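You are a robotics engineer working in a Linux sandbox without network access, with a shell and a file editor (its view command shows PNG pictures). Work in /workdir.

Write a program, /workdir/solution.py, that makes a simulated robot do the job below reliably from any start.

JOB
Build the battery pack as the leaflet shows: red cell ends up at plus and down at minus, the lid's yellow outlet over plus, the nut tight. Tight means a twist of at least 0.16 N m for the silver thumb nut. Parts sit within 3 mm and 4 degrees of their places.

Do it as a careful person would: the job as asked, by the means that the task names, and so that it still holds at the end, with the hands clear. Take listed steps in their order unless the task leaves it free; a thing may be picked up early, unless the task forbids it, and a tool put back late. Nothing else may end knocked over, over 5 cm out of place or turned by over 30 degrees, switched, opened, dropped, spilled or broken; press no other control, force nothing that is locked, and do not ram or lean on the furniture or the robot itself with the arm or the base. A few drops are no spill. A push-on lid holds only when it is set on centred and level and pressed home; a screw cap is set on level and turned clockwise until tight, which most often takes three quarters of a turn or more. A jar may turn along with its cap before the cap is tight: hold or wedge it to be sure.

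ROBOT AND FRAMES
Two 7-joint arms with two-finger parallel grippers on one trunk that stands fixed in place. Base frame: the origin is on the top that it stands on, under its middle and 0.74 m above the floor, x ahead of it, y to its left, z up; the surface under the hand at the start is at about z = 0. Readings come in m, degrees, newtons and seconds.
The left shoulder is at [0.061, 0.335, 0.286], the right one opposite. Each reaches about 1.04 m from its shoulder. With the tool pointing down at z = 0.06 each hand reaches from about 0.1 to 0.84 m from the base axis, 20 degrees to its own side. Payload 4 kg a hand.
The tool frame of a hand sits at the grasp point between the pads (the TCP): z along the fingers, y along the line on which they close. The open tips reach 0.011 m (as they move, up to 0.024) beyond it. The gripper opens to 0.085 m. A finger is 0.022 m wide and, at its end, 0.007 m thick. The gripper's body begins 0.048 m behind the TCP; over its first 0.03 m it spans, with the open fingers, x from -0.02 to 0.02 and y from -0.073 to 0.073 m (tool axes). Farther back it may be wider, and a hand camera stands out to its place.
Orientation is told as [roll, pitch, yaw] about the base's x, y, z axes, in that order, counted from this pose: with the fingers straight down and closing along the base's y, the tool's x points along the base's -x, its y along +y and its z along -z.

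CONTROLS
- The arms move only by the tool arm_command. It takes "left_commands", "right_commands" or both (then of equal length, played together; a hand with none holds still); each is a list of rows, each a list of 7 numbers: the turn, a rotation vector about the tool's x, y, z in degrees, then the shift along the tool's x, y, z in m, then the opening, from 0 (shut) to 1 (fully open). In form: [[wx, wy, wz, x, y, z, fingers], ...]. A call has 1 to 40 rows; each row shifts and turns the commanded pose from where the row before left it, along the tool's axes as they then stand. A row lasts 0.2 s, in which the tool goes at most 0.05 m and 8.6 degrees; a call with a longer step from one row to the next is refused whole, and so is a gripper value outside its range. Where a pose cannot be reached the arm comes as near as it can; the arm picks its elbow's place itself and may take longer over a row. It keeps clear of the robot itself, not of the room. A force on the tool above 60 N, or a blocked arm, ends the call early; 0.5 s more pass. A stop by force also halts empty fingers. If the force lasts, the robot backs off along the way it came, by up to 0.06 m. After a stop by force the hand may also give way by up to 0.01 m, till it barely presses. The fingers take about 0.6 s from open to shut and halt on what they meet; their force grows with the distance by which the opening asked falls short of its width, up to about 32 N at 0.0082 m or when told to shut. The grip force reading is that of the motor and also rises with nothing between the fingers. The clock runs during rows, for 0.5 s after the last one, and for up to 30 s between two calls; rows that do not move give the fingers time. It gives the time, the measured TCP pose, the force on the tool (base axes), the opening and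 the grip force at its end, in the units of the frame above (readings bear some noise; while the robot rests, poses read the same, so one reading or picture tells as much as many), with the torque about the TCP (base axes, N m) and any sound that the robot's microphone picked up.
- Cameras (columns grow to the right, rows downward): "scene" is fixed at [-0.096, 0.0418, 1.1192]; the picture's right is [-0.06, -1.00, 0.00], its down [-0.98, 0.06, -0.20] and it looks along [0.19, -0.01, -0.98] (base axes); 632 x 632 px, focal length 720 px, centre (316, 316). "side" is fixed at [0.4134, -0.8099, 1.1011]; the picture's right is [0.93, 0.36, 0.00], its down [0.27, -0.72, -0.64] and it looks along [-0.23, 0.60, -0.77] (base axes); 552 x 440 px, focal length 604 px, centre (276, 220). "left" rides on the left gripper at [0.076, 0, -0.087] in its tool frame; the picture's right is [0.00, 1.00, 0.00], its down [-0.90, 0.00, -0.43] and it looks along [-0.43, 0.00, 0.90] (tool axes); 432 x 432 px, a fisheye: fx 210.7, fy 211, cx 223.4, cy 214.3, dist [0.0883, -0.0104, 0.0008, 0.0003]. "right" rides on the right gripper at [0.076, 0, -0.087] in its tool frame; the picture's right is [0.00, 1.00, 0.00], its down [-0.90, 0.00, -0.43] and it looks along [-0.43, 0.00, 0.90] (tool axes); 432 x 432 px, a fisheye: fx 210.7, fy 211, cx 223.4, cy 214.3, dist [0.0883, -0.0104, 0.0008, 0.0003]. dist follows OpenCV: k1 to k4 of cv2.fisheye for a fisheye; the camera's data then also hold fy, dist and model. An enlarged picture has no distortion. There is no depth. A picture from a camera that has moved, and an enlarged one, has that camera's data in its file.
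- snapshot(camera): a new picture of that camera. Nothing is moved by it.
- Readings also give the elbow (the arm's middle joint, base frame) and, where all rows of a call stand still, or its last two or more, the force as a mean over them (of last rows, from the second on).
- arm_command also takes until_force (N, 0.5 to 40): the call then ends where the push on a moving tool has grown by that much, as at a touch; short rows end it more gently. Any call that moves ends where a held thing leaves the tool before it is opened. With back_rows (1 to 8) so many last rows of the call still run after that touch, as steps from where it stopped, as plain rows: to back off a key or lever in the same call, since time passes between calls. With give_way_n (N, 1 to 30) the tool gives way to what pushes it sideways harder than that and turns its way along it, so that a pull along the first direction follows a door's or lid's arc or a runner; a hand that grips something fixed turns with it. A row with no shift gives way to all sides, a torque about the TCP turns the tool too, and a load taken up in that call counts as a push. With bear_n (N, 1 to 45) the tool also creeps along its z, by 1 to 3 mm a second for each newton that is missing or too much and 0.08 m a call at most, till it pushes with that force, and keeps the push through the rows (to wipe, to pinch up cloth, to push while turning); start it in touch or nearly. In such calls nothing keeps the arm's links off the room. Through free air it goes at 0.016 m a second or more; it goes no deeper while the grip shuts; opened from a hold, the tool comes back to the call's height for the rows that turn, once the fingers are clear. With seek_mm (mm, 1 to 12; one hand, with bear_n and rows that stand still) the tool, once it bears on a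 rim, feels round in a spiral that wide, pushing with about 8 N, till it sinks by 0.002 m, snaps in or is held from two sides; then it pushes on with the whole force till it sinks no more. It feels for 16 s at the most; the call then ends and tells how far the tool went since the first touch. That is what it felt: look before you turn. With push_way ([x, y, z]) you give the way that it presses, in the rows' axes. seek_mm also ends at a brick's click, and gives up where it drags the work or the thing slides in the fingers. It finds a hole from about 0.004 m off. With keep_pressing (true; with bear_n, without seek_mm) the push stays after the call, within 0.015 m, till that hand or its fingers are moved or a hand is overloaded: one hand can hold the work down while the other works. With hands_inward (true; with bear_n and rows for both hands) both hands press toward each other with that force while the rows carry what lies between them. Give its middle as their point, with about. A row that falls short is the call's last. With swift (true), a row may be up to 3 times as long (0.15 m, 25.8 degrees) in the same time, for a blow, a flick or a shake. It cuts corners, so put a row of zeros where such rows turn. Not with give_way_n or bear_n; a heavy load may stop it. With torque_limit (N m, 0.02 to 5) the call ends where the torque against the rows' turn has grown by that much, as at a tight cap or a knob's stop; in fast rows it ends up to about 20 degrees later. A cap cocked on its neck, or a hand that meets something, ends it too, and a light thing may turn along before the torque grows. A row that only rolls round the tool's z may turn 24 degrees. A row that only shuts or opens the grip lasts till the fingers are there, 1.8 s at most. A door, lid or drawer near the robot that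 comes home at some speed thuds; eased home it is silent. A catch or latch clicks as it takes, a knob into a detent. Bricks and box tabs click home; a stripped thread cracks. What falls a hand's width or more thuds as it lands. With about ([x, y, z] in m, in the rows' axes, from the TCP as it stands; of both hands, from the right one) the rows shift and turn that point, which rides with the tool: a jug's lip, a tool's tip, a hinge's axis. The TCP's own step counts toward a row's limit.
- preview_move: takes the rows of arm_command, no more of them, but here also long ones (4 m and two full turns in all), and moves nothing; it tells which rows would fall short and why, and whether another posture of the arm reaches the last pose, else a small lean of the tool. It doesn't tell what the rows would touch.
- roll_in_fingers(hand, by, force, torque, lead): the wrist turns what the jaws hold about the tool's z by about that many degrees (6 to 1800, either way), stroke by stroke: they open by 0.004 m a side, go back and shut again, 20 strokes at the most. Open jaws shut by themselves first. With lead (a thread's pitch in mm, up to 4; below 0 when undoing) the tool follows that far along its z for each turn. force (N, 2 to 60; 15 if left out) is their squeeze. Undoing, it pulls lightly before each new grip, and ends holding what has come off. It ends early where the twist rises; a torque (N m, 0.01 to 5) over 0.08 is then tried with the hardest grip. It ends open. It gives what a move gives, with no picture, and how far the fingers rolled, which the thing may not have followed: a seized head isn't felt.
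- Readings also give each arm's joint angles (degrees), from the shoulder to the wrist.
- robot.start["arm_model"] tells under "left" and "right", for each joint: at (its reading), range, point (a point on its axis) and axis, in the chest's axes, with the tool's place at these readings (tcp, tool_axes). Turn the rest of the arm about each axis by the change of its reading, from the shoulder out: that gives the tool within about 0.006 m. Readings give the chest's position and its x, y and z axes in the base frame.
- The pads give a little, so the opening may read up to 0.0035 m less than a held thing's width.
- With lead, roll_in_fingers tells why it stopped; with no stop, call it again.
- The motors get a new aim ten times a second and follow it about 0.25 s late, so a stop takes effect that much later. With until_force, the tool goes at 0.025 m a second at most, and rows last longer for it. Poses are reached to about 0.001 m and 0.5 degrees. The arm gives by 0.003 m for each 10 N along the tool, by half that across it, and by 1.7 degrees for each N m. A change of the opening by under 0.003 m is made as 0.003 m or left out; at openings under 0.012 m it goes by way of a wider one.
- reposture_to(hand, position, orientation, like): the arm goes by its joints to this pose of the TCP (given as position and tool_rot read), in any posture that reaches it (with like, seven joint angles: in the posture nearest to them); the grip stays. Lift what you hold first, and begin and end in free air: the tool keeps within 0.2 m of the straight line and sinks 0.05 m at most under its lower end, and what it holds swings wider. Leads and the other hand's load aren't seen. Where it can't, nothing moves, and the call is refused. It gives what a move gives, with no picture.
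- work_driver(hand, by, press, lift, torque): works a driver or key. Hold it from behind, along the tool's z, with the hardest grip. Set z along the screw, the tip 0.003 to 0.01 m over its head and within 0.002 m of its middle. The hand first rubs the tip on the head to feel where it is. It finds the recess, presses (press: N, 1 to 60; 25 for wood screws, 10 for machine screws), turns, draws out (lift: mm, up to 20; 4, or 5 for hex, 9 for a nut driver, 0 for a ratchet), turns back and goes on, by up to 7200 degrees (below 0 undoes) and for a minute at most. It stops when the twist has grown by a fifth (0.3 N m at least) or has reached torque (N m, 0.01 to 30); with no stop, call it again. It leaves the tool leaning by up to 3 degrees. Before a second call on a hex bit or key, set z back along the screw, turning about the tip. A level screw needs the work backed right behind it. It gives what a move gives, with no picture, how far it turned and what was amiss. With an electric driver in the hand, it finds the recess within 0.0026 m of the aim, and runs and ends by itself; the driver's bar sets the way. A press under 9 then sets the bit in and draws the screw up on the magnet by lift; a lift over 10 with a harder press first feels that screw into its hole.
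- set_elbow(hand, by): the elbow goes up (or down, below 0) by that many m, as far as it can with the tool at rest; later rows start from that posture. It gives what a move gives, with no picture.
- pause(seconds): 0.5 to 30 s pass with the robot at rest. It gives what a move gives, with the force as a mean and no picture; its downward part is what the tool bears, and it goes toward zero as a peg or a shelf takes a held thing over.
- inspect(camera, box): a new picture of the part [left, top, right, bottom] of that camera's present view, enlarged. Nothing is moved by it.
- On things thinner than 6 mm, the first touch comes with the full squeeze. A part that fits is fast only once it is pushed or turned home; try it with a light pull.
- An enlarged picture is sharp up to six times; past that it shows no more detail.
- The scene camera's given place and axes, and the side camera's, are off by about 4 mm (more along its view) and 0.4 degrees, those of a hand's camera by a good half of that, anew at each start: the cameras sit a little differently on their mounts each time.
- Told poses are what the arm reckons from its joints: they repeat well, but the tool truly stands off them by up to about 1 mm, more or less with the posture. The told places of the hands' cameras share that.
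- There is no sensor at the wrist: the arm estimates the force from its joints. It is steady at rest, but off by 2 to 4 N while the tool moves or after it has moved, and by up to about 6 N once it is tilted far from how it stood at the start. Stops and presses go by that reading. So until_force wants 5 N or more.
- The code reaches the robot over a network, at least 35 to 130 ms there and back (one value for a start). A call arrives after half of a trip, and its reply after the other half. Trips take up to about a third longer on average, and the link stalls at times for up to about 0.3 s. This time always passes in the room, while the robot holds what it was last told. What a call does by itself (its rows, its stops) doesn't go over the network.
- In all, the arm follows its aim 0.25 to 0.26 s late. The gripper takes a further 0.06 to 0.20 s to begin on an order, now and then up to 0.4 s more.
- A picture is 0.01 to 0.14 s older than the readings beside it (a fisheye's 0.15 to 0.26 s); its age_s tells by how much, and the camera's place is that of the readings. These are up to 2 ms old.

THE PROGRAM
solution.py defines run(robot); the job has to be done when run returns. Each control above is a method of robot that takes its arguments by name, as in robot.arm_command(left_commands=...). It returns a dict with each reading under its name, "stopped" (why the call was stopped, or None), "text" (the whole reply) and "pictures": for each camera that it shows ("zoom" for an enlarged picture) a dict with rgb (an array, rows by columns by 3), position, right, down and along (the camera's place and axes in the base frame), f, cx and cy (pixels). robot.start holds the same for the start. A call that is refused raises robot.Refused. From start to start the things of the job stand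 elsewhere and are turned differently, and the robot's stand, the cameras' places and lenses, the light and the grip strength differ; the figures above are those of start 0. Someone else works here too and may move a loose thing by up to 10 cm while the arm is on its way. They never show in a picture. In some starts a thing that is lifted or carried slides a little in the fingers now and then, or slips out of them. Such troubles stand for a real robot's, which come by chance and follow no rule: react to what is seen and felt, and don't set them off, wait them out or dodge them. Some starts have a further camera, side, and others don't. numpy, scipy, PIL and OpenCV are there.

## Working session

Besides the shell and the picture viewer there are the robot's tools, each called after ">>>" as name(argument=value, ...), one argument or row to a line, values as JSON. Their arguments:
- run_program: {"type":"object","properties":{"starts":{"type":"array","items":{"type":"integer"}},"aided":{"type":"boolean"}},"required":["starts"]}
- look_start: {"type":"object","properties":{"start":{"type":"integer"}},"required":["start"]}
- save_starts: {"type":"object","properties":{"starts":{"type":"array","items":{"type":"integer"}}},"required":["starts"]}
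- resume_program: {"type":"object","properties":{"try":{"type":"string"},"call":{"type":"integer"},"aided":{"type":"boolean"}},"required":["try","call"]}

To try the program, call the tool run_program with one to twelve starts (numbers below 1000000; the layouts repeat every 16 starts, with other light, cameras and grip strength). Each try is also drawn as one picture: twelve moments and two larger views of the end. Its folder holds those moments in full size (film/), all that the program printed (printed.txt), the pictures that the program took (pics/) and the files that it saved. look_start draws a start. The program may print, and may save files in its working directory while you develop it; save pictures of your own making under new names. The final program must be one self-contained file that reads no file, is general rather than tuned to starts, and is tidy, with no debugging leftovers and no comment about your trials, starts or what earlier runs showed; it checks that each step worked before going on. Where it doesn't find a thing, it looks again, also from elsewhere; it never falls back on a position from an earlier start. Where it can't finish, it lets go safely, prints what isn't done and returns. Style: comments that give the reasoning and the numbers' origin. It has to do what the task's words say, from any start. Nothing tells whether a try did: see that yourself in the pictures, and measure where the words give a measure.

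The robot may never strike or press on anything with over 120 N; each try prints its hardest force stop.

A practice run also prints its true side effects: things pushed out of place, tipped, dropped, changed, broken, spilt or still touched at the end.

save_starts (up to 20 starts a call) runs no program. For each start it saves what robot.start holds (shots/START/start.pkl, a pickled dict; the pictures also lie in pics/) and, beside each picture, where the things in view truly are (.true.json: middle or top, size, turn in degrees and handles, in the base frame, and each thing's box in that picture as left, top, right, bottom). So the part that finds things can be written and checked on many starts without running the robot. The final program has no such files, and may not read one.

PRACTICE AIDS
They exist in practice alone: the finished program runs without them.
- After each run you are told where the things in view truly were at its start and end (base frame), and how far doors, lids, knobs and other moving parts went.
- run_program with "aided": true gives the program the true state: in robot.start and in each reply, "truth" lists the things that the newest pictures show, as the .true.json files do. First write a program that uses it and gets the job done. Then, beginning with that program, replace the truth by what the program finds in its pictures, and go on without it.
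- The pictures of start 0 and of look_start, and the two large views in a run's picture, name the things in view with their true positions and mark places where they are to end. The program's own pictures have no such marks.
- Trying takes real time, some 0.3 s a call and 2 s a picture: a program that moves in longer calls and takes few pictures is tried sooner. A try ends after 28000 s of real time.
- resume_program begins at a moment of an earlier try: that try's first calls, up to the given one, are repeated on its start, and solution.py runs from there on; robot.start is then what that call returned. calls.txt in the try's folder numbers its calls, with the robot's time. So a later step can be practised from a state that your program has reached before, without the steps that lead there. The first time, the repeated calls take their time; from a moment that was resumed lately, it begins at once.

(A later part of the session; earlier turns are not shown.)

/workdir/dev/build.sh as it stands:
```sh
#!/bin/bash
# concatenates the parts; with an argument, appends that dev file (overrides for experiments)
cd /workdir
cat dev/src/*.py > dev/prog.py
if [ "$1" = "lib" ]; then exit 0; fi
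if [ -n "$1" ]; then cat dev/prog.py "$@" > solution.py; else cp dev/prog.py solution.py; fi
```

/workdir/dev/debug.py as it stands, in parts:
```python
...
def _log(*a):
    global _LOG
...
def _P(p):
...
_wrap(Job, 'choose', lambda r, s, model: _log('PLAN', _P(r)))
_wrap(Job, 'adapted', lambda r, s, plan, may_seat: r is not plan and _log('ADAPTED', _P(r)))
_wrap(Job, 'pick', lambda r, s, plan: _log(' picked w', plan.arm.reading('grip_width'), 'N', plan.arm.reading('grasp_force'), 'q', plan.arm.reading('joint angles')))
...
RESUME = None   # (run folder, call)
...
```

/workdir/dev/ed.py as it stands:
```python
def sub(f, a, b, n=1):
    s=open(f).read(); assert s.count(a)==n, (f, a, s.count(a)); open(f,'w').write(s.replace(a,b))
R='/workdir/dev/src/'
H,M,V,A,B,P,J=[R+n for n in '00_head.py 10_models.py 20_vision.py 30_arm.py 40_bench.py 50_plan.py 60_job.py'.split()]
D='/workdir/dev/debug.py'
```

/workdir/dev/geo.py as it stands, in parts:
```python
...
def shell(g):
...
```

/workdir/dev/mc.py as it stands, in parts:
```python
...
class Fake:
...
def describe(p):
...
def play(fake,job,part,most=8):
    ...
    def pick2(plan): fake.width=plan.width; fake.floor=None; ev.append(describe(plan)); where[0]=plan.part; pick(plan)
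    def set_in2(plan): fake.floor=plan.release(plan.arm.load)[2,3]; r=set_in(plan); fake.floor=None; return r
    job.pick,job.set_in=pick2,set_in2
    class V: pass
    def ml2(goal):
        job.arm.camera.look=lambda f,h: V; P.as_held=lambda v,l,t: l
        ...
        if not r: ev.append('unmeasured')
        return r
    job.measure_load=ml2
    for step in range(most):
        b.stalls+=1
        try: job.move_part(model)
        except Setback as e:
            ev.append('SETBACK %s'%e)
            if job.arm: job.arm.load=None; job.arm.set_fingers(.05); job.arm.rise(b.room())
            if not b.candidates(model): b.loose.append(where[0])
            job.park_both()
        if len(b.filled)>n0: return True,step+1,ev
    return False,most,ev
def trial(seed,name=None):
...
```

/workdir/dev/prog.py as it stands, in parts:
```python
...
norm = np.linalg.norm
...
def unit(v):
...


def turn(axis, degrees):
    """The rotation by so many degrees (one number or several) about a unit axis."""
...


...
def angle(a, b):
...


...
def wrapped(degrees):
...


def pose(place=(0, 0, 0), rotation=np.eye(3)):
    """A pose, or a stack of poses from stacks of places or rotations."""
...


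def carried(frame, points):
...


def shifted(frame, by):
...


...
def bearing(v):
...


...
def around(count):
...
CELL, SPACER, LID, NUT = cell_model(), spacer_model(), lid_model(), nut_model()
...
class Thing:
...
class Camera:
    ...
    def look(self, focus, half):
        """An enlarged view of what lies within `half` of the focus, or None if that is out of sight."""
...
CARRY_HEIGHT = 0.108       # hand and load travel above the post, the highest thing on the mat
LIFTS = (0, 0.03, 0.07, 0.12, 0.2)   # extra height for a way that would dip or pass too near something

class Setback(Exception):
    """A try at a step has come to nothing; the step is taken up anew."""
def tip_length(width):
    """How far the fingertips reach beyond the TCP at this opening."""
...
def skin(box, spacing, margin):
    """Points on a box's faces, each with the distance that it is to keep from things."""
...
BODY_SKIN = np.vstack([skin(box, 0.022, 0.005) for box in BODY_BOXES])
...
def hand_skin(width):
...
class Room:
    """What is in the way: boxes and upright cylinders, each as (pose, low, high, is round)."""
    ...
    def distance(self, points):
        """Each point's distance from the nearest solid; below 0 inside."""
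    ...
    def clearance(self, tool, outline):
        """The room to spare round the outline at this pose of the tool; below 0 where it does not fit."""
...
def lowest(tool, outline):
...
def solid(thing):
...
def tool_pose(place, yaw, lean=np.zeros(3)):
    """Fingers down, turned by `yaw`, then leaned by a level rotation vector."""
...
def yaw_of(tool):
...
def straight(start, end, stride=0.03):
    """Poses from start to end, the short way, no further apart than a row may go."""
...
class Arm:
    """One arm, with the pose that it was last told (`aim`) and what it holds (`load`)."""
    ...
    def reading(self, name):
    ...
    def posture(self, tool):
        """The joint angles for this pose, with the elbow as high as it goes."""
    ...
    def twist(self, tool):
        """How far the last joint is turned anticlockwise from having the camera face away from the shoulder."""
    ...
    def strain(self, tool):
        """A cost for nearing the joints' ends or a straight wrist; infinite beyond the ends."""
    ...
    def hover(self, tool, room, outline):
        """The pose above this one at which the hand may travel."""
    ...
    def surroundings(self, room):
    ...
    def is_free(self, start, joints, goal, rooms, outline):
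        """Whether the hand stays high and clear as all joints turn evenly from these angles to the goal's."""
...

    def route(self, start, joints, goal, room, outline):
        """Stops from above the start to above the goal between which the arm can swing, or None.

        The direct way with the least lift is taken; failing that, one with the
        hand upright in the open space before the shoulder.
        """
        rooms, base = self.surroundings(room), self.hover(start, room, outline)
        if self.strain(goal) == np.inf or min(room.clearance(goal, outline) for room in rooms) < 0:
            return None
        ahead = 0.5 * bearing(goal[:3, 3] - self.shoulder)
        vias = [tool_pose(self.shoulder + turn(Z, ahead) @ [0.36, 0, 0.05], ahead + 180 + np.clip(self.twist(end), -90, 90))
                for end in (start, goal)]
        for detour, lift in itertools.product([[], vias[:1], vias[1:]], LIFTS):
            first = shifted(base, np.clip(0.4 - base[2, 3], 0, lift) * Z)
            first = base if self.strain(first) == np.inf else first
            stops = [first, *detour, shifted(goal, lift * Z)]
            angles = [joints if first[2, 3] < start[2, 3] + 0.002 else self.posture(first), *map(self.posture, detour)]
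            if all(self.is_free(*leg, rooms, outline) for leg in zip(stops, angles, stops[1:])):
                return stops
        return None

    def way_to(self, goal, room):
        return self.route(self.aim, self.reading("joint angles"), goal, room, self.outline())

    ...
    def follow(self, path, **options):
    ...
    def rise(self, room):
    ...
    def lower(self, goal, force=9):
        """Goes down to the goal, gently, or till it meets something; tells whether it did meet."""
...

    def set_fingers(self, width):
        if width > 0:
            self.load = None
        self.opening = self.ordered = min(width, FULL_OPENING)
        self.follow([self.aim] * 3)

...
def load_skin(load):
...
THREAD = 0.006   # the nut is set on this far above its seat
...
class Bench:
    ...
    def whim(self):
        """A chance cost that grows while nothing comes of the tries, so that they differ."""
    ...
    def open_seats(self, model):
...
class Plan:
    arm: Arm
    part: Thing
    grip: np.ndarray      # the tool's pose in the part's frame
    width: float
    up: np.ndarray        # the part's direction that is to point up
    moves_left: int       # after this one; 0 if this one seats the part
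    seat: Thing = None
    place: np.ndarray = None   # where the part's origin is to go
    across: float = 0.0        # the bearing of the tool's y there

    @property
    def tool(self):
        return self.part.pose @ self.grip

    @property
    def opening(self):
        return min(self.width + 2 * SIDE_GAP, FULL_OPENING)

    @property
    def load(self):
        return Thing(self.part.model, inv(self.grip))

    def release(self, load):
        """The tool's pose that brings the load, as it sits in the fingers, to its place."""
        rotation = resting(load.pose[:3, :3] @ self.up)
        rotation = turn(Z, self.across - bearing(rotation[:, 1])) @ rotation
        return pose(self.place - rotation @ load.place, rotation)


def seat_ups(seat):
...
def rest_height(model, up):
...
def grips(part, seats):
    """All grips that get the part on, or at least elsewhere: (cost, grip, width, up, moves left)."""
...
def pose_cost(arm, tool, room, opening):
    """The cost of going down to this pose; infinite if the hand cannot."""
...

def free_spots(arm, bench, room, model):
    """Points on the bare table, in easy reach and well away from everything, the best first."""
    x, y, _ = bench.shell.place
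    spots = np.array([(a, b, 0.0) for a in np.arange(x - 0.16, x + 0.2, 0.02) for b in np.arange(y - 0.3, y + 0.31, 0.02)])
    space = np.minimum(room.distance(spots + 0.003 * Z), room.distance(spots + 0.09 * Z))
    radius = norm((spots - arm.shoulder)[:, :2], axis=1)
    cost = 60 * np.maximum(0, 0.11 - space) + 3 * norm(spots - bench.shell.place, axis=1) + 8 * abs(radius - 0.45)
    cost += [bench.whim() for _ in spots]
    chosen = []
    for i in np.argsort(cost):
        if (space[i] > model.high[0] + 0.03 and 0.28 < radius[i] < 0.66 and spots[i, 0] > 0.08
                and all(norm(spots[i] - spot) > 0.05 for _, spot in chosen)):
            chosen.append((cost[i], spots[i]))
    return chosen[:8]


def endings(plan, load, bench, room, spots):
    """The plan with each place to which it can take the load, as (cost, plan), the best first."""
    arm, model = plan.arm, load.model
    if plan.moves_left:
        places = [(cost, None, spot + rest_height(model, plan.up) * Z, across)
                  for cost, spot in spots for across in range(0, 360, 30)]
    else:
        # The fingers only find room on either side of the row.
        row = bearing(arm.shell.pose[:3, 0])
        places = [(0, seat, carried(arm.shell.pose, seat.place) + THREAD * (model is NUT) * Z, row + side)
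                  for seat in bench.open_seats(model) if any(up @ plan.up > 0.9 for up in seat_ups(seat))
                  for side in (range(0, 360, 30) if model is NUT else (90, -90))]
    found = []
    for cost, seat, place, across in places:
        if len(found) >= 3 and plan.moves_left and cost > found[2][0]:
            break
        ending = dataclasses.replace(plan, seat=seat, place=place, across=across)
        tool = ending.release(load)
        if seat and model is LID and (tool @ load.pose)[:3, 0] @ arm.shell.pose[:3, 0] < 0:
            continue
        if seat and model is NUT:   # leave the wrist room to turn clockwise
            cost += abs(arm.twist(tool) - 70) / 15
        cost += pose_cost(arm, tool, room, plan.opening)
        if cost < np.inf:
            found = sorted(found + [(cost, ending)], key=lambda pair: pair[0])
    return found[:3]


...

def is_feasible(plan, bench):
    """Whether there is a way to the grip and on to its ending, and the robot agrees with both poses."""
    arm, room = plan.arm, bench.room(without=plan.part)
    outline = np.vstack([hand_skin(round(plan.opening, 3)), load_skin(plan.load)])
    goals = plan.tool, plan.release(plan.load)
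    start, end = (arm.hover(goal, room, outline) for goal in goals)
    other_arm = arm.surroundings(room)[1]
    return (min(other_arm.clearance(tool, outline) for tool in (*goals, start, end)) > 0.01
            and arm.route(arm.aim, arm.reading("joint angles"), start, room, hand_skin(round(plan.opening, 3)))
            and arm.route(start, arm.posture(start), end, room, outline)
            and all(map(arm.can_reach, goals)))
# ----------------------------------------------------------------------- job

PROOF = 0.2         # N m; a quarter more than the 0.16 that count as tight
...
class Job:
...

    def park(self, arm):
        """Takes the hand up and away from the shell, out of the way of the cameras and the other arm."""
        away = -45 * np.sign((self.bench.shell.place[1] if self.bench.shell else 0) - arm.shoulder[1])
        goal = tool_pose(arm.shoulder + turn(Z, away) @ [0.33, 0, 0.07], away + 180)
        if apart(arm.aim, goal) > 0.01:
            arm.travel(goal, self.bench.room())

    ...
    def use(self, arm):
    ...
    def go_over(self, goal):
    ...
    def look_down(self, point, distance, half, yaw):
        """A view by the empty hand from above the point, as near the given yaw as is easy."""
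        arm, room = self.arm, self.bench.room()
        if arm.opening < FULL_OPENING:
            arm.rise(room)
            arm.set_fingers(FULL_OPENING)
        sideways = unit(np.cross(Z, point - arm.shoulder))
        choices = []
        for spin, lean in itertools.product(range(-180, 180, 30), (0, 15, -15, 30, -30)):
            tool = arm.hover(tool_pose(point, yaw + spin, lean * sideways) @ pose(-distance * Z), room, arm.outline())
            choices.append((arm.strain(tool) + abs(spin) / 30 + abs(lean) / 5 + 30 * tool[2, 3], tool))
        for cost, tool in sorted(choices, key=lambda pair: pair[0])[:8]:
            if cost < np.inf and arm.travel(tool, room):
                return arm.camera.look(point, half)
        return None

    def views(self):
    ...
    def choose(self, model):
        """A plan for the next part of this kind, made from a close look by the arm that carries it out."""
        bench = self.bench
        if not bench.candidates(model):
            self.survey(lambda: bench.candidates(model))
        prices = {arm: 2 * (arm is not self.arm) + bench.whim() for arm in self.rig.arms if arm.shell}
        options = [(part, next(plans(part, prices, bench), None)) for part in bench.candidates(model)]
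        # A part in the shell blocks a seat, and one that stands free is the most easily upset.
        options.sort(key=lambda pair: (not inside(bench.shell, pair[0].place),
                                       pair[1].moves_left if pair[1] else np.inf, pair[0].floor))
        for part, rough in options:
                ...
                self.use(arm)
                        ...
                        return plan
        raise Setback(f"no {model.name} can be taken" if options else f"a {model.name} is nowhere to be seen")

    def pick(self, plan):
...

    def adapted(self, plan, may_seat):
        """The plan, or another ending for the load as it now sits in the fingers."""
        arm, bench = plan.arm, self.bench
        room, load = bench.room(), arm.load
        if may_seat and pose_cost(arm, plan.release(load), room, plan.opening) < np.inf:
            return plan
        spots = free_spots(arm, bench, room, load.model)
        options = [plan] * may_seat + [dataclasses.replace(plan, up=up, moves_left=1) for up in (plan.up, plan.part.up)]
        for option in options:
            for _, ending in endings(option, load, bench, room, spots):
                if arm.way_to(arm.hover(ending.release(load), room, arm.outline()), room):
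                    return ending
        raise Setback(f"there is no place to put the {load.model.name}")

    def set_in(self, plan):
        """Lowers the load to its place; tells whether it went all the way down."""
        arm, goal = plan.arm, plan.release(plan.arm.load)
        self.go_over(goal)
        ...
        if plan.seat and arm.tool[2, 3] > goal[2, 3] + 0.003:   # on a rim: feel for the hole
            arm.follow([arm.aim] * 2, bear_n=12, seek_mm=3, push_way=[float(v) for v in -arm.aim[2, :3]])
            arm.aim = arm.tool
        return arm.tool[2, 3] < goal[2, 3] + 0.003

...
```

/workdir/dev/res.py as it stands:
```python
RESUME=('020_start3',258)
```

```bash
cd /workdir; python3 - <<'EOF'
import sys; sys.path.insert(0,'dev')
from ed import *
s=open(P).read()
a=s.index("def is_feasible")
s=s[:a]+'''def is_feasible(plan, bench):
    """Whether there is a way to the grip and on to its ending, and the robot agrees with both poses."""
    arm, room = plan.arm, bench.room(without=plan.part)
    hand = hand_skin(round(plan.opening, 3))
    outline = np.vstack([hand, load_skin(plan.load)])
    goals = plan.tool, plan.release(plan.load)
    start, end = (arm.hover(goal, room, outline) for goal in goals)
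    other_arm = arm.surroundings(room)[1]
    return (min(other_arm.clearance(tool, hand) for tool in (*goals, start, end)) > 0.01
            and arm.route(arm.aim, arm.reading("joint angles"), arm.hover(plan.tool, room, hand), room, hand)
            and arm.route(start, arm.posture(start), end, room, outline)
            and all(map(arm.can_reach, goals)))
'''
open(P,'w').write(s)
EOF
cat > dev/mc2.sh <<'EOF'
#!/bin/bash
# two MC processes: mc2.sh first count [model]
cd /workdir; dev/build.sh lib; export OMP_NUM_THREADS=1 OPENBLAS_NUM_THREADS=1
timeout 560 python3 dev/mc.py $1 $2 $3 > /tmp/a.txt 2>&1 & timeout 560 python3 dev/mc.py $(($1+$2)) $2 $3 > /tmp/b.txt 2>&1; wait
cat /tmp/a.txt /tmp/b.txt | cut -c1-150
EOF
chmod +x dev/mc2.sh; dev/mc2.sh 0 100
```

```text
seed 32 layout 14 cell at [  38. -259.   35.] up [0. 0. 1.] b0 gap 7: FAILED in 8, short 0, 26.2s
      SETBACK no view 8
seed 34 layout 0 cell at [318. 162.  35.] up [0. 0. 1.] b0 gap 29: ok in 8, short 0, 18.0s
      left left=2 yaw 113 lean 45 -> [319. -40.  10.] yaw 90 lean 45 1
      right left=1 yaw -90 lean 45 -> [319. -40.  35.] yaw -120 lean 45 1
      SETBACK the right arm found no way to its goal 1
      right left=1 yaw -90 lean 55 -> [ 99. 100.  35.] yaw -120 lean 35 1
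      SETBACK the right arm found no way to its goal 1
      right left=1 yaw -90 lean 55 -> [319. -20.  35.] yaw -120 lean 35 1
      SETBACK the right arm found no way to its goal 1
      right left=1 yaw -90 lean 35 -> [319. -20.  35.] yaw -90 lean 55 1
      SETBACK no view 2
      right left=0 yaw 165 lean 0 -> [199. -22.  43.] yaw -90 lean 0 1
seed 46 layout 9 nut at [ 187. -258.   12.] up [0.7 0.  0.7] b123 gap 7: FAILED in 8, short 0, 5.0s
      SETBACK no nut can be taken 8
seed 49 layout 0 spacer at [  16. -140.   14.] up [0. 1. 0.] b-81 gap 33: FAILED in 8, short 0, 10.8s
      left left=3 yaw 99 lean 0 -> [  99. -140.   14.] yaw 90 lean 0 1
      left left=2 yaw 90 lean 35 -> [  99. -140.   56.] yaw 150 lean 55 1
      left left=0 yaw 60 lean 65 -> [199.  20.  62.] yaw 90 lean 25 1
      SETBACK the left arm found no way to its goal 1
      left left=0 yaw 60 lean 65 -> [199.  20.  62.] yaw 90 lean 25 1
      SETBACK the left arm found no way to its goal 1
      left left=0 yaw 60 lean 65 -> [199.  20.  62.] yaw 90 lean 25 1
      SETBACK the left arm found no way to its goal 1
      left left=0 yaw 60 lean 65 -> [199.  20.  62.] yaw 90 lean 25 1
      SETBACK the left arm found no way to its goal 1
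      left left=0 yaw 60 lean 65 -> [199.  20.  62.] yaw 90 lean 25 1
      SETBACK the left arm found no way to its goal 1
      left left=0 yaw 60 lean 65 -> [199.  20.  62.] yaw 90 lean 25 1
      SETBACK the left arm found no way to its goal 1
seed 54 layout 4 cell at [153. 121.  35.] up [0. 0. 1.] b0 gap 86: FAILED in 8, short 0, 29.0s
      right left=2 yaw -76 lean 45 -> [149. 150.  10.] yaw -0 lean 45 1
      SETBACK the right arm found no way to its goal 1
      right left=2 yaw -76 lean 45 -> [149. 150.  10.] yaw -0 lean 45 1
      SETBACK the right arm found no way to its goal 1
      right left=2 yaw 149 lean 45 -> [129. 150.  10.] yaw -60 lean 45 1
      right left=2 yaw -60 lean 6 -> [149. 170.  10.] yaw -90 lean 6 1
      right left=2 yaw -180 lean 6 -> [ 89. 170.  10.] yaw -150 lean 6 1
      left left=2 yaw 120 lean 25 -> [ 229. -270.   10.] yaw 180 lean 25 1
      left left=2 yaw -180 lean 6 -> [ 269. -210.   10.] yaw 120 lean 6 1
      left left=1 yaw 120 lean 45 -> [ 289. -190.   35.] yaw -120 lean 45 1
      SETBACK the left arm found no way to its goal 1
seed 64 layout 9 nut at [ 188. -396.   12.] up [1. 0. 0.] b20 gap 26: FAILED in 8, short 0, 5.1s
      SETBACK no nut can be taken 8
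seed 94 layout 0 cell at [282. -26.  35.] up [0. 0. 1.] b0 gap 45: ok in 8, short 0, 15.6s
      left left=2 yaw 95 lean 45 -> [319. -40.  10.] yaw 90 lean 45 1
      right left=1 yaw -90 lean 45 -> [319. -40.  35.] yaw -120 lean 45 1
      SETBACK the right arm found no way to its goal 1
      right left=1 yaw -90 lean 55 -> [ 99. 100.  35.] yaw -120 lean 35 1
      SETBACK the right arm found no way to its goal 1
      right left=1 yaw -90 lean 55 -> [319. -20.  35.] yaw -120 lean 35 1
      SETBACK the right arm found no way to its goal 1
      right left=1 yaw -90 lean 35 -> [319. -20.  35.] yaw -90 lean 55 1
      SETBACK no view 2
      right left=0 yaw 165 lean 0 -> [199.  37.  43.] yaw -90 lean 0 1
seed 96 layout 12 lid at [ 362. -182.   14.] up [ 0. -1.  0.] b116 gap 72: ok in 7, short 0, 6.5s
      left left=2 yaw 116 lean 45 -> [ 158. -101.   56.] yaw 150 lean 45 1
      SETBACK the left arm found no way to its goal 1
      left left=2 yaw 116 lean 45 -> [ 158. -101.   56.] yaw 150 lean 45 1
      SETBACK the left arm found no way to its goal 1
      left left=2 yaw 116 lean 45 -> [478. 239.  56.] yaw -150 lean 45 1
      SETBACK the left arm found no way to its goal 1
      left left=2 yaw 116 lean 35 -> [ 138. -101.   56.] yaw 150 lean 55 1
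      left left=2 yaw -120 lean 0 -> [458. 299.  56.] yaw 180 lean 0 1
      right left=1 yaw -0 lean 35 -> [418. -61.   7.] yaw -90 lean 55 1
      right left=0 yaw 90 lean 12 -> [298.  19.  79.] yaw -90 lean 12 1
layouts [0, 1, 3, 4, 7, 8, 9, 10, 11, 12, 14, 15]
cell 16 failed 2 with setbacks 4 steps [0 6 3 3 0 0 0 0 4] mean time 9.4
spacer 27 failed 1 with setbacks 1 steps [ 0 13  9  4  0  0  0  0  1] mean time 2.0
lid 31 failed 0 with setbacks 1 steps [ 0  7  4 16  1  2  0  1] mean time 3.3
nut 26 failed 2 with setbacks 2 steps [ 0  3  8 12  0  1  0  0  2] mean time 4.5
seed 119 layout 8 nut at [ 286. -404.   12.] up [1. 0. 0.] b137 gap 11: FAILED in 8, short 0, 4.3s
      SETBACK no nut can be taken 8
seed 124 layout 14 nut at [ 145. -538.   12.] up [0.7 0.  0.7] b-116 gap 14: FAILED in 8, short 0, 5.2s
      SETBACK no nut can be taken 8
seed 133 layout 9 nut at [ 122. -282.   10.] up [0. 0. 1.] b0 gap 8: FAILED in 8, short 0, 10.2s
      SETBACK no nut can be taken 8
seed 134 layout 12 nut at [170.  91.   6.] up [ 0.  0. -1.] b-180 gap 89: ok in 5, short 0, 19.9s
      right left=2 yaw -75 lean 45 -> [158.  99.  12.] yaw -30 lean 45 1
      SETBACK the right arm found no way to its goal 1
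      right left=2 yaw -75 lean 45 -> [158.  99.  12.] yaw -30 lean 45 1
      SETBACK the right arm found no way to its goal 1
      right left=2 yaw -15 lean 45 -> [158. 159.  12.] yaw -90 lean 45 1
      right left=1 yaw -87 lean 29 -> [198. 239.  10.] yaw -90 lean 65 1
      right left=0 yaw -135 lean 0 -> [298.  19. 103.] yaw -60 lean 0 1
seed 154 layout 4 lid at [ 327. -211.   14.] up [ 0. -1.  0.] b-171 gap 55: FAILED in 8, short 0, 15.1s
      left left=2 yaw 9 lean 25 -> [ 109. -130.   56.] yaw 60 lean 65 1
      SETBACK no view 7
seed 155 layout 1 spacer at [ 393. -230.   14.] up [0. 1. 0.] b-49 gap 38: ok in 6, short 0, 6.4s
      right left=2 yaw 131 lean 45 -> [160. 161.  56.] yaw -90 lean 45 1
      right left=0 yaw -0 lean 65 -> [300.  21.  62.] yaw -90 lean 25 1
      SETBACK the right arm found no way to its goal 1
      right left=0 yaw -0 lean 65 -> [300.  21.  62.] yaw -90 lean 25 1
      SETBACK the right arm found no way to its goal 1
      right left=0 yaw -0 lean 65 -> [300.  21.  62.] yaw -90 lean 25 1
      SETBACK the right arm found no way to its goal 1
      right left=0 yaw -0 lean 65 -> [300.  21.  62.] yaw -90 lean 25 1
      SETBACK the right arm found no way to its goal 1
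      right left=0 yaw 0 lean 65 -> [300.  21.  62.] yaw -90 lean 25 1
seed 160 layout 0 lid at [ 283. -176.   14.] up [0. 1. 0.] b127 gap 69: FAILED in 8, short 0, 6.7s
      left left=2 yaw 127 lean 45 -> [  99. -140.   56.] yaw 150 lean 45 1
      SETBACK the left arm found no way to its goal 1
      left left=2 yaw 127 lean 45 -> [  99. -140.   56.] yaw 150 lean 45 1
      SETBACK the left arm found no way to its goal 1
      left left=2 yaw 127 lean 45 -> [ 139. -160.   56.] yaw 150 lean 45 1
      SETBACK the left arm found no way to its goal 1
      left left=2 yaw 127 lean 45 -> [ 199. -180.   56.] yaw 180 lean 45 1
      SETBACK the left arm found no way to its goal 1
      left left=2 yaw 127 lean 45 -> [ 259. -200.   56.] yaw -120 lean 45 1
      SETBACK the left arm found no way to its goal 1
      left left=2 yaw 127 lean 45 -> [ 139. -160.   56.] yaw 150 lean 45 1
      SETBACK the left arm found no way to its goal 1
      left left=2 yaw 127 lean 35 -> [  99. -160.   56.] yaw -150 lean 55 1
      left left=2 yaw 120 lean 6 -> [319. -60.  56.] yaw 120 lean 6 1
layouts [0, 1, 3, 4, 7, 8, 9, 10, 11, 12, 14, 15]
cell 25 failed 0 with setbacks 0 steps [ 0 12  5  8] mean time 3.8
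spacer 15 failed 0 with setbacks 1 steps [0 5 7 2 0 0 1] mean time 2.5
lid 25 failed 2 with setbacks 2 steps [0 8 6 7 1 1 0 0 2] mean time 3.4
nut 35 failed 3 with setbacks 4 steps [ 0  6 15  7  0  1  0  0  6] mean time 5.1
```

```bash
cd /workdir; cat > dev/mcd.py <<'EOF'
import sys; sys.path.insert(0,'/workdir/dev')
import mc, traceback
from mc import *
tr=Arm.travel
def travel(s,goal,room):
    a0=s.aim; r=tr(s,goal,room)
    if not r:
        o=s.outline(); rooms=s.surroundings(room)
        print('  no way',traceback.extract_stack()[-2].name,traceback.extract_stack()[-3].name,s.side,np.round(a0[:3,3]*1000),np.round(s.posture(a0)),'->',np.round(goal[:3,3]*1000),np.round(s.posture(goal)),'strain',round(s.strain(goal),1),'clear',[round(q.clearance(goal,o)*1000) for q in rooms],'load',bool(s.load), 'now', np.round(s.aim[:3,3]*1000))
    return r
Arm.travel=travel
for seed in sys.argv[1:]: trial(int(seed))
EOF
export OMP_NUM_THREADS=1; for s in 34 49 96 160; do python3 dev/mcd.py $s | head -12 | cut -c1-250; echo; done
```

```text
  no way go_over pick right [319. -40. 119.] [ 49.  26.  -0. 113.  -0.  42.  31.] -> [319. -48. 132.] [ 15.  28.  -0. 139.  89. -43. -19.] strain 0.2 clear [84, 367] load False now [319. -40. 251.]
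  no way go_over pick right [319. -40. 119.] [ 49.  26.  -0. 113.  -0.  42.  31.] -> [319. -50. 130.] [  7.  37.  -0. 142.  84. -55.  -2.] strain 0.6 clear [79, 370] load False now [319. -40. 400.]
  no way go_over pick right [319. -40. 119.] [ 49.  26.  -0. 113.  -0.  42.  31.] -> [319. -33. 130.] [ 11.  37.  -0. 141.  81. -55.  -2.] strain 0.5 clear [80, 357] load False now [319. -40. 400.]
  no way park use right [319.  -3.  33.] [ 66.  72.  -0.  58.  20. 102.  18.] -> [ 295. -568.  356.] [-45.   2.  -0.  95.  -0.  83.  -0.] strain 0.0 clear [190, 785] load False now [319.  -3.  33.]
  no way look_down look_closely left [291. 568. 356.] [-45.   2.   0.  95.   0.  83.  -0.] -> [319. -20. 135.] [ 54.  29.   0. 102.   0.  49. -69.] strain 0.1 clear [62, -31] load False now [291. 568. 356.]
  no way look_down look_closely left [291. 568. 356.] [-45.   2.   0.  95.   0.  83.  -0.] -> [319. -20. 135.] [ 54.  29.   0. 102.   0.  49. -39.] strain 0.0 clear [62, -31] load False now [291. 568. 356.]
  no way look_down look_closely left [291. 568. 356.] [-45.   2.   0.  95.   0.  83.  -0.] -> [319. -20. 135.] [ 54.  29.   0. 102.   0.  49. -99.] strain 0.4 clear [62, -26] load False now [291. 568. 356.]
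  no way look_down look_closely left [291. 568. 356.] [-45.   2.   0.  95.   0.  83.  -0.] -> [319. -20. 135.] [ 54.  29.   0. 102.   0.  49.  -9.] strain 0.0 clear [62, -26] load False now [291. 568. 356.]
  no way look_down look_closely left [291. 568. 356.] [-45.   2.   0.  95.   0.  83.  -0.] -> [334. -41. 132.] [ 54.  42.   0.  80.  -0.  73. -69.] strain 0.1 clear [61, -13] load False now [291. 568. 356.]
  no way look_down look_closely left [291. 568. 356.] [-45.   2.   0.  95.   0.  83.  -0.] -> [303.   1. 132.] [ 54.  20.   0. 123.   0.  23. -69.] strain 0.1 clear [62, -72] load False now [291. 568. 356.]
  no way look_down look_closely left [291. 568. 356.] [-45.   2.   0.  95.   0.  83.  -0.] -> [319. -20. 135.] [ 54.  29.   0. 102.   0.  49.  21.] strain 0.0 clear [62, -25] load False now [291. 568. 356.]
  no way look_down look_closely left [291. 568. 356.] [-45.   2.   0.  95.   0.  83.  -0.] -> [319. -20. 135.] [  54.   29.    0.  102.    0.   49. -129.] strain 1.1 clear [62, -15] load False now [291. 568. 356.]

  no way measure_load ml2 left [  16. -140.  134.] [ 95.  33.   0.  95.  -0.  52. -15.] -> [ 118. -186.  404.] [ 83.  31.   0.  46.  -0. 103.   7.] strain 0.0 clear [-18, -8] load True now [  16. -140.  134.]
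  no way measure_load ml2 left [  99. -154.  136.] [ 82.  24.   0. 129.  30.  -9. -23.] -> [  91. -101.  151.] [ 66.  58.   0.  66. -29. 103. -30.] strain 0.0 clear [59, 74] load True now [  99. -154.  296.]
  no way go_over pick left [  99. -140.  156.] [85. 31.  0. 93.  0. 55. 35.] -> [ 110. -121.  142.] [ 48.  44.   0. 137.  72. -65.   1.] strain 0.0 clear [11, 138] load False now [  99. -140.  400.]
  no way go_over pick left [  99. -140.  156.] [85. 31.  0. 93.  0. 55. 35.] -> [ 110. -121.  142.] [ 48.  44.   0. 137.  72. -65.   1.] strain 0.0 clear [11, 138] load False now [  99. -140.  400.]
  no way go_over pick left [  99. -140.  156.] [85. 31.  0. 93.  0. 55. 35.] -> [ 110. -121.  142.] [ 48.  44.   0. 137.  72. -65.   1.] strain 0.0 clear [11, 138] load False now [  99. -140.  400.]
  no way go_over pick left [  99. -140.  156.] [85. 31.  0. 93.  0. 55. 35.] -> [ 110. -121.  142.] [ 48.  44.   0. 137.  72. -65.   1.] strain 0.0 clear [11, 138] load False now [  99. -140.  400.]
  no way go_over pick left [  99. -140.  156.] [85. 31.  0. 93.  0. 55. 35.] -> [ 110. -121.  142.] [ 48.  44.   0. 137.  72. -65.   1.] strain 0.0 clear [11, 138] load False now [  99. -140.  400.]
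  no way go_over pick left [  99. -140.  156.] [85. 31.  0. 93.  0. 55. 35.] -> [ 110. -121.  142.] [ 48.  44.   0. 137.  72. -65.   1.] strain 0.0 clear [11, 138] load False now [  99. -140.  400.]
seed 49 layout 0 spacer at [  16. -140.   14.] up [0. 1. 0.] b-81 gap 33: FAILED in 8, short 0, 9.0s
      left left=3 yaw 99 lean 0 -> [  99. -140.   14.] yaw 90 lean 0 1
      left left=2 yaw 90 lean 35 -> [  99. -140.   56.] yaw 150 lean 55 1
      left left=0 yaw 60 lean 65 -> [199.  20.  62.] yaw 90 lean 25 1

  no way go_over pick left [ 362. -182.  119.] [59. 49.  0. 67.  0. 65.  4.] -> [ 359. -174.  132.] [ 57.  34.   0. 120.  15. -19.  -9.] strain 0.1 clear [80, 200] load False now [ 362. -182.  251.]
  no way go_over pick left [ 362. -182.  119.] [59. 49.  0. 67.  0. 65.  4.] -> [ 359. -174.  132.] [ 57.  34.   0. 120.  15. -19.  -9.] strain 0.1 clear [80, 200] load False now [ 362. -182.  251.]
  no way go_over pick left [ 362. -182.  119.] [59. 49.  0. 67.  0. 65.  4.] -> [ 359. -174.  132.] [ 57.  34.   0. 120.  15. -19.  -9.] strain 0.1 clear [80, 200] load False now [ 362. -182.  251.]
seed 96 layout 12 lid at [ 362. -182.   14.] up [ 0. -1.  0.] b116 gap 72: ok in 7, short 0, 5.0s
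      left left=2 yaw 116 lean 45 -> [ 158. -101.   56.] yaw 150 lean 45 1
      SETBACK the left arm found no way to its goal 1
      left left=2 yaw 116 lean 45 -> [ 158. -101.   56.] yaw 150 lean 45 1
      SETBACK the left arm found no way to its goal 1
      left left=2 yaw 116 lean 45 -> [478. 239.  56.] yaw -150 lean 45 1
      SETBACK the left arm found no way to its goal 1
      left left=2 yaw 116 lean 35 -> [ 138. -101.   56.] yaw 150 lean 55 1
      left left=2 yaw -120 lean 0 -> [458. 299.  56.] yaw 180 lean 0 1

  no way go_over pick left [ 283. -176.  119.] [ 66.  43.   0.  78.   0.  59. -13.] -> [ 278. -169.  132.] [ 75.  32.   0. 126. -38. -25.  19.] strain 0.0 clear [46, 134] load False now [ 283. -176.  251.]
  no way go_over pick left [ 283. -176.  119.] [ 66.  43.   0.  78.   0.  59. -13.] -> [ 278. -169.  132.] [ 75.  32.   0. 126. -38. -25.  19.] strain 0.0 clear [46, 134] load False now [ 283. -176.  251.]
  no way go_over pick left [ 283. -176.  119.] [ 66.  43.   0.  78.   0.  59. -13.] -> [ 278. -169.  132.] [ 75.  32.   0. 126. -38. -25.  19.] strain 0.0 clear [46, 134] load False now [ 283. -176.  251.]
  no way go_over pick left [ 283. -176.  119.] [ 66.  43.   0.  78.   0.  59. -13.] -> [ 290. -185.  132.] [ 74.  33.   0. 122. -39. -23.  22.] strain 0.0 clear [52, 132] load False now [ 283. -176.  251.]
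  no way go_over pick left [ 283. -176.  119.] [ 66.  43.   0.  78.   0.  59. -13.] -> [ 278. -169.  132.] [ 75.  32.   0. 126. -38. -25.  19.] strain 0.0 clear [46, 134] load False now [ 283. -176.  251.]
  no way go_over pick left [ 283. -176.  119.] [ 66.  43.   0.  78.   0.  59. -13.] -> [ 290. -185.  132.] [ 74.  33.   0. 122. -39. -23.  22.] strain 0.0 clear [52, 132] load False now [ 283. -176.  251.]
  no way measure_load ml2 left [ 279. -171.  136.] [  72.   29.    0.  117.   89.   11. -105.] -> [  91. -107.  171.] [ 51.  37.   0. 114. -64.  64. -33.] strain 0.0 clear [53, 127] load True now [ 279. -171.  386.]
seed 160 layout 0 lid at [ 283. -176.   14.] up [0. 1. 0.] b127 gap 69: FAILED in 8, short 0, 5.6s
      left left=2 yaw 127 lean 45 -> [  99. -140.   56.] yaw 150 lean 45 1
      SETBACK the left arm found no way to its goal 1
      left left=2 yaw 127 lean 45 -> [  99. -140.   56.] yaw 150 lean 45 1
      SETBACK the left arm found no way to its goal 1
Traceback (most recent call last):
  File "/workdir/dev/mcd.py", line 12, in <module>
    for seed in sys.argv[1:]: trial(int(seed))
                              ~~~~~^^^^^^^^^^^
  File "/workdir/dev/mc.py", line 111, in trial
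    sys.stdout.flush()
    ~~~~~~~~~~~~~~~~^^
BrokenPipeError: [Errno 32] Broken pipe
```

```bash
cd /workdir; python3 - <<'EOF'
import sys; sys.path.insert(0,'dev')
from ed import *
s=open(A).read()
a=s.index("    def route(self"); b=s.index("    def way_to(self")
s=s[:a]+'''    def drawn_in(self, tool):
        """A pose on the way to or from this one, with the hand upright in the open space before the shoulder."""
        ahead = np.clip(bearing(tool[:3, 3] - self.shoulder), -50, 50)
        return tool_pose(self.shoulder + turn(Z, ahead) @ [0.33, 0, 0.07], ahead + 180 + np.clip(self.twist(tool), -90, 90))

    def route(self, start, joints, goal, room, outline):
        """Stops from above the start to above the goal between which the arm can swing, or None."""
        rooms, base = self.surroundings(room), self.hover(start, room, outline)
        if self.strain(goal) == np.inf or min(room.clearance(goal, outline) for room in rooms) < 0:
            return None
        vias = [self.drawn_in(start), self.drawn_in(goal)]
        for detour, lift in itertools.product([[], vias[:1], vias[1:], vias], LIFTS):
            first, last = (shifted(end, max(0, CARRY_HEIGHT + lift - lowest(end, outline)) * Z) for end in (base, goal))
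            stops = [base if self.strain(first) == np.inf else first, *detour, goal if self.strain(last) == np.inf else last]
            angles = [self.posture(stop) for stop in stops]
            if stops[0][2, 3] < start[2, 3] + 0.002:
                angles[0] = joints
            if all(self.is_free(*leg, rooms, outline) for leg in zip(stops, angles, stops[1:])):
                return stops
        return None

'''+s[b:]
open(A,'w').write(s)
sub(A,"LIFTS = (0, 0.03, 0.07, 0.12, 0.2) ","LIFTS = (0, 0.03, 0.07, 0.13, 0.2) ")
sub(P,'''    across: float = 0.0        # the bearing of the tool's y there
''','''    across: float = 0.0        # the bearing of the tool's y there
    cost: float = 0.0
''')
sub(P,'''    radius = norm((spots - arm.shoulder)[:, :2], axis=1)
    cost = 60 * np.maximum(0, 0.11 - space) + 3 * norm(spots - bench.shell.place, axis=1) + 8 * abs(radius - 0.45)
''','''    radius = norm((spots - arm.shoulder)[:, :2], axis=1)
    cost = 60 * np.maximum(0, 0.11 - space) + 3 * norm(spots - bench.shell.place, axis=1) + 8 * abs(radius - 0.45)
    cost += 30 * np.maximum(0, 0.2 - spots[:, 0])   # close to the robot a leaning hand finds no room
''')
s=open(P).read()
a=s.index("def endings("); b=s.index("def is_feasible")
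s=s[:a]+'''def endings(plan, load, bench, room, spots, most):
    """The plan with the best few places to which it can take the load, each with the cost of that ending."""
    arm, model = plan.arm, load.model
    if plan.moves_left:
        places = [(cost, None, spot + rest_height(model, plan.up) * Z, across)
                  for cost, spot in spots for across in range(0, 360, 30)]
    else:
        # The fingers only find room on either side of the row.
        row = bearing(arm.shell.pose[:3, 0])
        places = [(0, seat, carried(arm.shell.pose, seat.place) + THREAD * (model is NUT) * Z, row + side)
                  for seat in bench.open_seats(model) if any(up @ plan.up > 0.9 for up in seat_ups(seat))
                  for side in (range(0, 360, 30) if model is NUT else (90, -90))]
    found = []
    for cost, seat, place, across in places:
        if len(found) == most and cost > found[-1].cost:
            break
        ending = dataclasses.replace(plan, seat=seat, place=place, across=across)
        tool = ending.release(load)
        if seat and model is LID and (tool @ load.pose)[:3, 0] @ arm.shell.pose[:3, 0] < 0:
            continue
        if seat and model is NUT:   # leave the wrist room to turn clockwise
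            cost += abs(arm.twist(tool) - 70) / 15
        ending.cost = cost + pose_cost(arm, tool, room, plan.opening)
        if ending.cost < np.inf:
            found = sorted(found + [ending], key=lambda other: other.cost)[:most]
    return found


def plans(part, arms, bench):
    """Plans for the part, the best first. `arms` gives a cost for each arm that may be used.

    Only the plan at the head of the queue is checked for room and given its
    ending; it then queues again with its full cost.
    """
    room, itself = bench.room(without=part), Room([solid(part)])
    spots = {arm: free_spots(arm, bench, room, part.model) for arm in arms}
    tickets, queue, tried = itertools.count(), [], 0
    for cost, *details in grips(part, bench.open_seats(part.model)):
        queue += [(cost + price + bench.whim(), next(tickets), Plan(arm, part, *details)) for arm, price in arms.items()]
    heapq.heapify(queue)
    while queue and tried < 400:
        cost, _, plan = heapq.heappop(queue)
        if plan.place is not None:
            yield dataclasses.replace(plan, cost=cost)
            continue
        cost += pose_cost(plan.arm, plan.tool, room, plan.opening)
        if cost == np.inf or itself.distance(carried(plan.tool, BODY_SKIN[:, :3])).min() < 0.004:
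            continue
        tried += plan.moves_left > 0
        for ending in endings(plan, plan.load, bench, room, spots[plan.arm], 2):
            heapq.heappush(queue, (cost + ending.cost, next(tickets), ending))


def outlook(plan, load, arms, bench):
    """The cost of an ending on the table together with that of the best plan from there on."""
    part = Thing(load.model, plan.release(load) @ load.pose)
    sequel = next(plans(part, dict.fromkeys(arms, 0), bench), None)
    return plan.cost + (sequel.cost if sequel else 1000)


'''+s[b:]
open(P,'w').write(s)
s=open(J).read()
a=s.index("    def adapted("); b=s.index("    def set_in(")
s=s[:a]+'''    def adapted(self, plan, may_seat):
        """The plan with the best ending for the load as it now sits in the fingers."""
        arm, bench = plan.arm, self.bench
        room, load = bench.room(), arm.load
        spots = free_spots(arm, bench, room, load.model)
        options = [plan] * (may_seat and not plan.moves_left)
        options += [dataclasses.replace(plan, up=up, moves_left=1) for up in (plan.up, plan.part.up)]
        for option in options:
            found = endings(option, load, bench, room, spots, 12)
            if option.moves_left:
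                found.sort(key=lambda ending: outlook(ending, load, self.calibrated(), bench))
            for ending in found:
                if arm.way_to(arm.hover(ending.release(load), room, arm.outline()), room):
                    return ending
        raise Setback(f"there is no place to put the {load.model.name}")

'''+s[b:]
open(J,'w').write(s)
sub(J,'''    def park(self, arm):''','''    def calibrated(self):
        return [arm for arm in self.rig.arms if arm.shell]

    def park(self, arm):''')
sub(J,"for arm in self.rig.arms if arm.shell}","for arm in self.calibrated()}")
sub(D,"r is not plan and _log('ADAPTED', _P(r))","(r.place is not plan.place and (norm(r.place-plan.place)>1e-6 or r.across != plan.across)) and _log('ADAPTED', _P(r))")
sub('dev/mc.py',"    def set_in2(plan): fake.floor","    def set_in2(plan): ev[-1]=describe(plan); fake.floor")
EOF
dev/mc2.sh 0 100
```

```text
seed 32 layout 14 cell at [  38. -259.   35.] up [0. 0. 1.] b0 gap 7: FAILED in 8, short 0, 26.6s
      SETBACK no view 8
seed 46 layout 9 nut at [ 187. -258.   12.] up [0.7 0.  0.7] b123 gap 7: FAILED in 8, short 0, 4.0s
      SETBACK no nut can be taken 8
seed 64 layout 9 nut at [ 188. -396.   12.] up [1. 0. 0.] b20 gap 26: FAILED in 8, short 0, 5.6s
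      SETBACK no nut can be taken 8
seed 119 layout 8 nut at [ 286. -404.   12.] up [1. 0. 0.] b137 gap 11: FAILED in 8, short 0, 3.3s
      SETBACK no nut can be taken 8
seed 124 layout 14 nut at [ 145. -538.   12.] up [0.7 0.  0.7] b-116 gap 14: FAILED in 8, short 0, 3.7s
      SETBACK no nut can be taken 8
seed 133 layout 9 nut at [ 122. -282.   10.] up [0. 0. 1.] b0 gap 8: FAILED in 8, short 0, 8.5s
      SETBACK no nut can be taken 8
```

```bash
cd /workdir; python3 - <<'EOF'
import sys; sys.path.insert(0,'dev')
from ed import *
s=open(P).read()
s+='''

def drags(part, arm, bench):
    """Strokes of the shut fingers, on the part's top, that draw it 5 cm into the open: (cost, arm, start, shift)."""
    room = bench.room(without=part)
    body = carried(part.pose, skin((part.model.low, part.model.high), 0.01, 0)[:, :3])

    def confinement(shift):
        gaps = [room.distance(body + share * shift).min() for share in (0, 0.3, 0.6, 1)]
        radius = norm((part.place + shift - arm.shoulder)[:2])
        return 100 * (min(gaps) < gaps[0] - 0.002) - 200 * min(gaps[-1], 0.05) + 30 * abs(radius - 0.45) + bench.whim()

    shifts = sorted(((confinement(shift), shift) for shift in 0.05 * around(12)), key=lambda pair: pair[0])[:3]
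    for start in aimed_at(part.place + 0.006 * Z, tip_length(0), arm, 0):
        cost = pose_cost(arm, start, room, 0) + angle(start[:3, 2], -Z) / 10
        for price, shift in shifts if cost < np.inf else []:
            yield cost + price + pose_cost(arm, shifted(start, shift), room, 0), arm, start, shift
'''
s=s.replace('''def free_spots(''','''def aimed_at(point, distance, arm, yaw):
    """Poses of the hand that point at the point from above, at any yaw, upright or leaning in the arm's plane."""
    sideways = unit(np.cross(Z, point - arm.shoulder))
    return [tool_pose(point, yaw + spin, lean * sideways) @ pose(-distance * Z)
            for spin, lean in itertools.product(range(0, 360, 30), (0, 15, -15, 30, -30, 45))]


def free_spots(''')
open(P,'w').write(s)
sub(J,'''        sideways = unit(np.cross(Z, point - arm.shoulder))
        choices = []
        for spin, lean in itertools.product(range(-180, 180, 30), (0, 15, -15, 30, -30)):
            tool = arm.hover(tool_pose(point, yaw + spin, lean * sideways) @ pose(-distance * Z), room, arm.outline())
            choices.append((arm.strain(tool) + abs(spin) / 30 + abs(lean) / 5 + 30 * tool[2, 3], tool))
        for cost, tool in sorted(choices, key=lambda pair: pair[0])[:8]:
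            if cost < np.inf and arm.travel(tool, room):
                return arm.camera.look(point, half)
        return None
''','''        tools = [arm.hover(tool, room, arm.outline()) for tool in aimed_at(point, distance, arm, yaw)]
        tools.sort(key=lambda tool: arm.strain(tool) + abs(wrapped(yaw_of(tool) - yaw)) / 30
                   + angle(tool[:3, 2], -Z) / 5 + 30 * tool[2, 3])
        for tool in tools[:12]:
            if arm.travel(tool, room):
                return arm.camera.look(point, half)
        return None
''')
sub(J,'''        raise Setback(f"no {model.name} can be taken" if options else f"a {model.name} is nowhere to be seen")
''','''            if part.floor < 0:
                self.drag(part)
                raise Setback(f"the {model.name} could not be taken where it lay")
        raise Setback(f"no {model.name} can be taken" if options else f"a {model.name} is nowhere to be seen")

    def drag(self, part):
        """Draws a part that is hemmed in, or too near a shoulder, into the open."""
        options = [option for arm in self.calibrated() for option in drags(part, arm, self.bench) if option[0] < 100]
        if not options:
            return
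        _, arm, start, shift = min(options, key=lambda option: option[0])
        self.use(arm)
        arm.set_fingers(0)
        self.go_over(start)
        if arm.lower(shifted(start, -0.004 * Z)):
            arm.press(straight(arm.aim, shifted(arm.aim, shift), 0.005))
            part.pose = shifted(part.pose, shift)
''')
sub(J,'''            arm.follow([arm.aim] * 2, bear_n=12, seek_mm=3, push_way=[float(v) for v in -arm.aim[2, :3]])
            arm.aim = arm.tool
''','''            arm.press([arm.aim] * 2, seek_mm=3)
''')
sub(A,'''    def set_fingers(self''','''    def press(self, path, **options):
        """Follows the path while bearing down with 12 N, twice the most by which the force reading errs."""
        self.follow(path, bear_n=12, push_way=(-self.aim[2, :3]).tolist(), **options)
        self.aim = self.tool

    def set_fingers(self''')
sub('dev/mc.py',"    class V: pass\n","""    drag=job.drag
    def drag2(p):
        a=p.place.copy(); lower=Arm.lower; Arm.lower=lambda s,g,force=9: lower(s,g) or True
        try: drag(p)
        finally: Arm.lower=lower
        ev.append('drag %s'%np.round((p.place-a)*1000))
    job.drag=drag2
    class V: pass
""")
sub('dev/mc.py',"            if job.arm: job.arm.load=None; job.arm.set_fingers(.05); job.arm.rise(b.room())","            if job.arm: job.arm.load=None; job.arm.rise(b.room()); job.arm.set_fingers(.05)")
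EOF
dev/build.sh lib; export OMP_NUM_THREADS=1; python3 dev/mcd.py 46 64 119 124 133 32 2>&1 | grep -v "no way" | cut -c1-200
```

```text
seed 46 layout 9 nut at [ 151. -223.   12.] up [0.7 0.  0.7] b123 gap 7: ok in 3, short 0, 12.5s
      drag [-35.  35.   0.] 1
      SETBACK the nut could not be taken where it lay 1
      right left=1 yaw -44 lean 27 -> [ 329. -630.   10.] yaw 90 lean 22 1
      right left=0 yaw 75 lean 0 -> [ 249. -430.  103.] yaw -150 lean 0 1
seed 64 layout 9 nut at [ 188. -396.   12.] up [1. 0. 0.] b20 gap 26: FAILED in 8, short 0, 6.4s
      drag [0. 0. 0.] 1
      SETBACK the nut could not be taken where it lay 1
      drag [0. 0. 0.] 1
      SETBACK the nut could not be taken where it lay 1
      drag [0. 0. 0.] 1
      SETBACK the nut could not be taken where it lay 1
      drag [0. 0. 0.] 1
      SETBACK the nut could not be taken where it lay 1
      drag [0. 0. 0.] 1
      SETBACK the nut could not be taken where it lay 1
      drag [0. 0. 0.] 1
      SETBACK the nut could not be taken where it lay 1
      drag [0. 0. 0.] 1
      SETBACK the nut could not be taken where it lay 1
      drag [0. 0. 0.] 1
      SETBACK the nut could not be taken where it lay 1
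seed 119 layout 8 nut at [ 238. -391.   12.] up [1. 0. 0.] b137 gap 11: ok in 4, short 0, 17.5s
      drag [-48.  13.   0.] 1
      SETBACK the nut could not be taken where it lay 1
      right left=1 yaw 136 lean 16 -> [ 278. -730.   12.] yaw -180 lean 6 1
      right left=1 yaw -0 lean 45 -> [ 258. -730.   10.] yaw 150 lean 45 1
      right left=0 yaw 15 lean 0 -> [ 298. -530.  103.] yaw -150 lean 0 1
seed 124 layout 14 nut at [ 109. -574.   12.] up [0.7 0.  0.7] b-116 gap 14: ok in 3, short 0, 16.5s
      drag [-35. -35.   0.] 1
      SETBACK the nut could not be taken where it lay 1
      right left=1 yaw 64 lean 18 -> [ 299. -740.   10.] yaw 150 lean 30 1
      right left=0 yaw 150 lean 0 -> [ 199. -580.  103.] yaw 180 lean 0 1
seed 133 layout 9 nut at [ 122. -282.   10.] up [0. 0. 1.] b0 gap 8: FAILED in 8, short 0, 13.7s
seed 32 layout 14 cell at [  38. -259.   35.] up [0. 0. 1.] b0 gap 7: FAILED in 8, short 0, 62.8s
      SETBACK no view 8
```

```bash
cd /workdir; dev/mc2.sh 200 55
```

```text
seed 206 layout 9 nut at [ 132. -231.   12.] up [0.7 0.  0.7] b-78 gap 26: ok in 4, short 0, 21.2s
      drag [-13.  48.   0.] 1
      SETBACK the nut could not be taken where it lay 1
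      right left=1 yaw -85 lean 36 -> [ 309. -710.   12.] yaw -180 lean 8 1
      right left=1 yaw 0 lean 25 -> [ 369. -730.   10.] yaw 90 lean 65 1
      right left=0 yaw 90 lean 0 -> [ 249. -430.  103.] yaw -150 lean 0 1
seed 218 layout 10 nut at [160.  42.  12.] up [0.7 0.  0.7] b-105 gap 2: ok in 3, short 0, 24.1s
      drag [-48.  13.   0.] 1
      SETBACK the nut could not be taken where it lay 1
      right left=1 yaw -105 lean 0 -> [ 349. -190.   10.] yaw 90 lean 48 1
      right left=0 yaw 135 lean 0 -> [249. -30. 102.] yaw -60 lean 0 1
layouts [0, 1, 3, 4, 7, 8, 9, 10, 11, 12, 14, 15]
cell 8 failed 0 with setbacks 0 steps [0 3 4 1] mean time 9.2
spacer 15 failed 0 with setbacks 0 steps [0 6 8 1] mean time 4.2
lid 16 failed 0 with setbacks 0 steps [0 2 9 5] mean time 8.0
nut 16 failed 0 with setbacks 2 steps [0 3 6 5 2] mean time 16.6
layouts [0, 1, 3, 4, 7, 8, 9, 10, 11, 12, 14, 15]
cell 10 failed 0 with setbacks 0 steps [0 4 5 1] mean time 7.9
spacer 12 failed 0 with setbacks 0 steps [0 6 6] mean time 3.3
lid 21 failed 0 with setbacks 0 steps [ 0  5 11  5] mean time 6.5
nut 12 failed 0 with setbacks 0 steps [0 2 4 6] mean time 17.5
```

```bash
cd /workdir; echo "RESUME=('024_start26',195)" > dev/res.py; echo "MOST_STEPS=6" >> dev/res.py; cat >> dev/res.py <<'EOF'
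def _no_tighten(s): s.is_tight = True
Job.tighten = _no_tighten
EOF
dev/build.sh dev/debug.py dev/res.py
```

```text
(no output)
```

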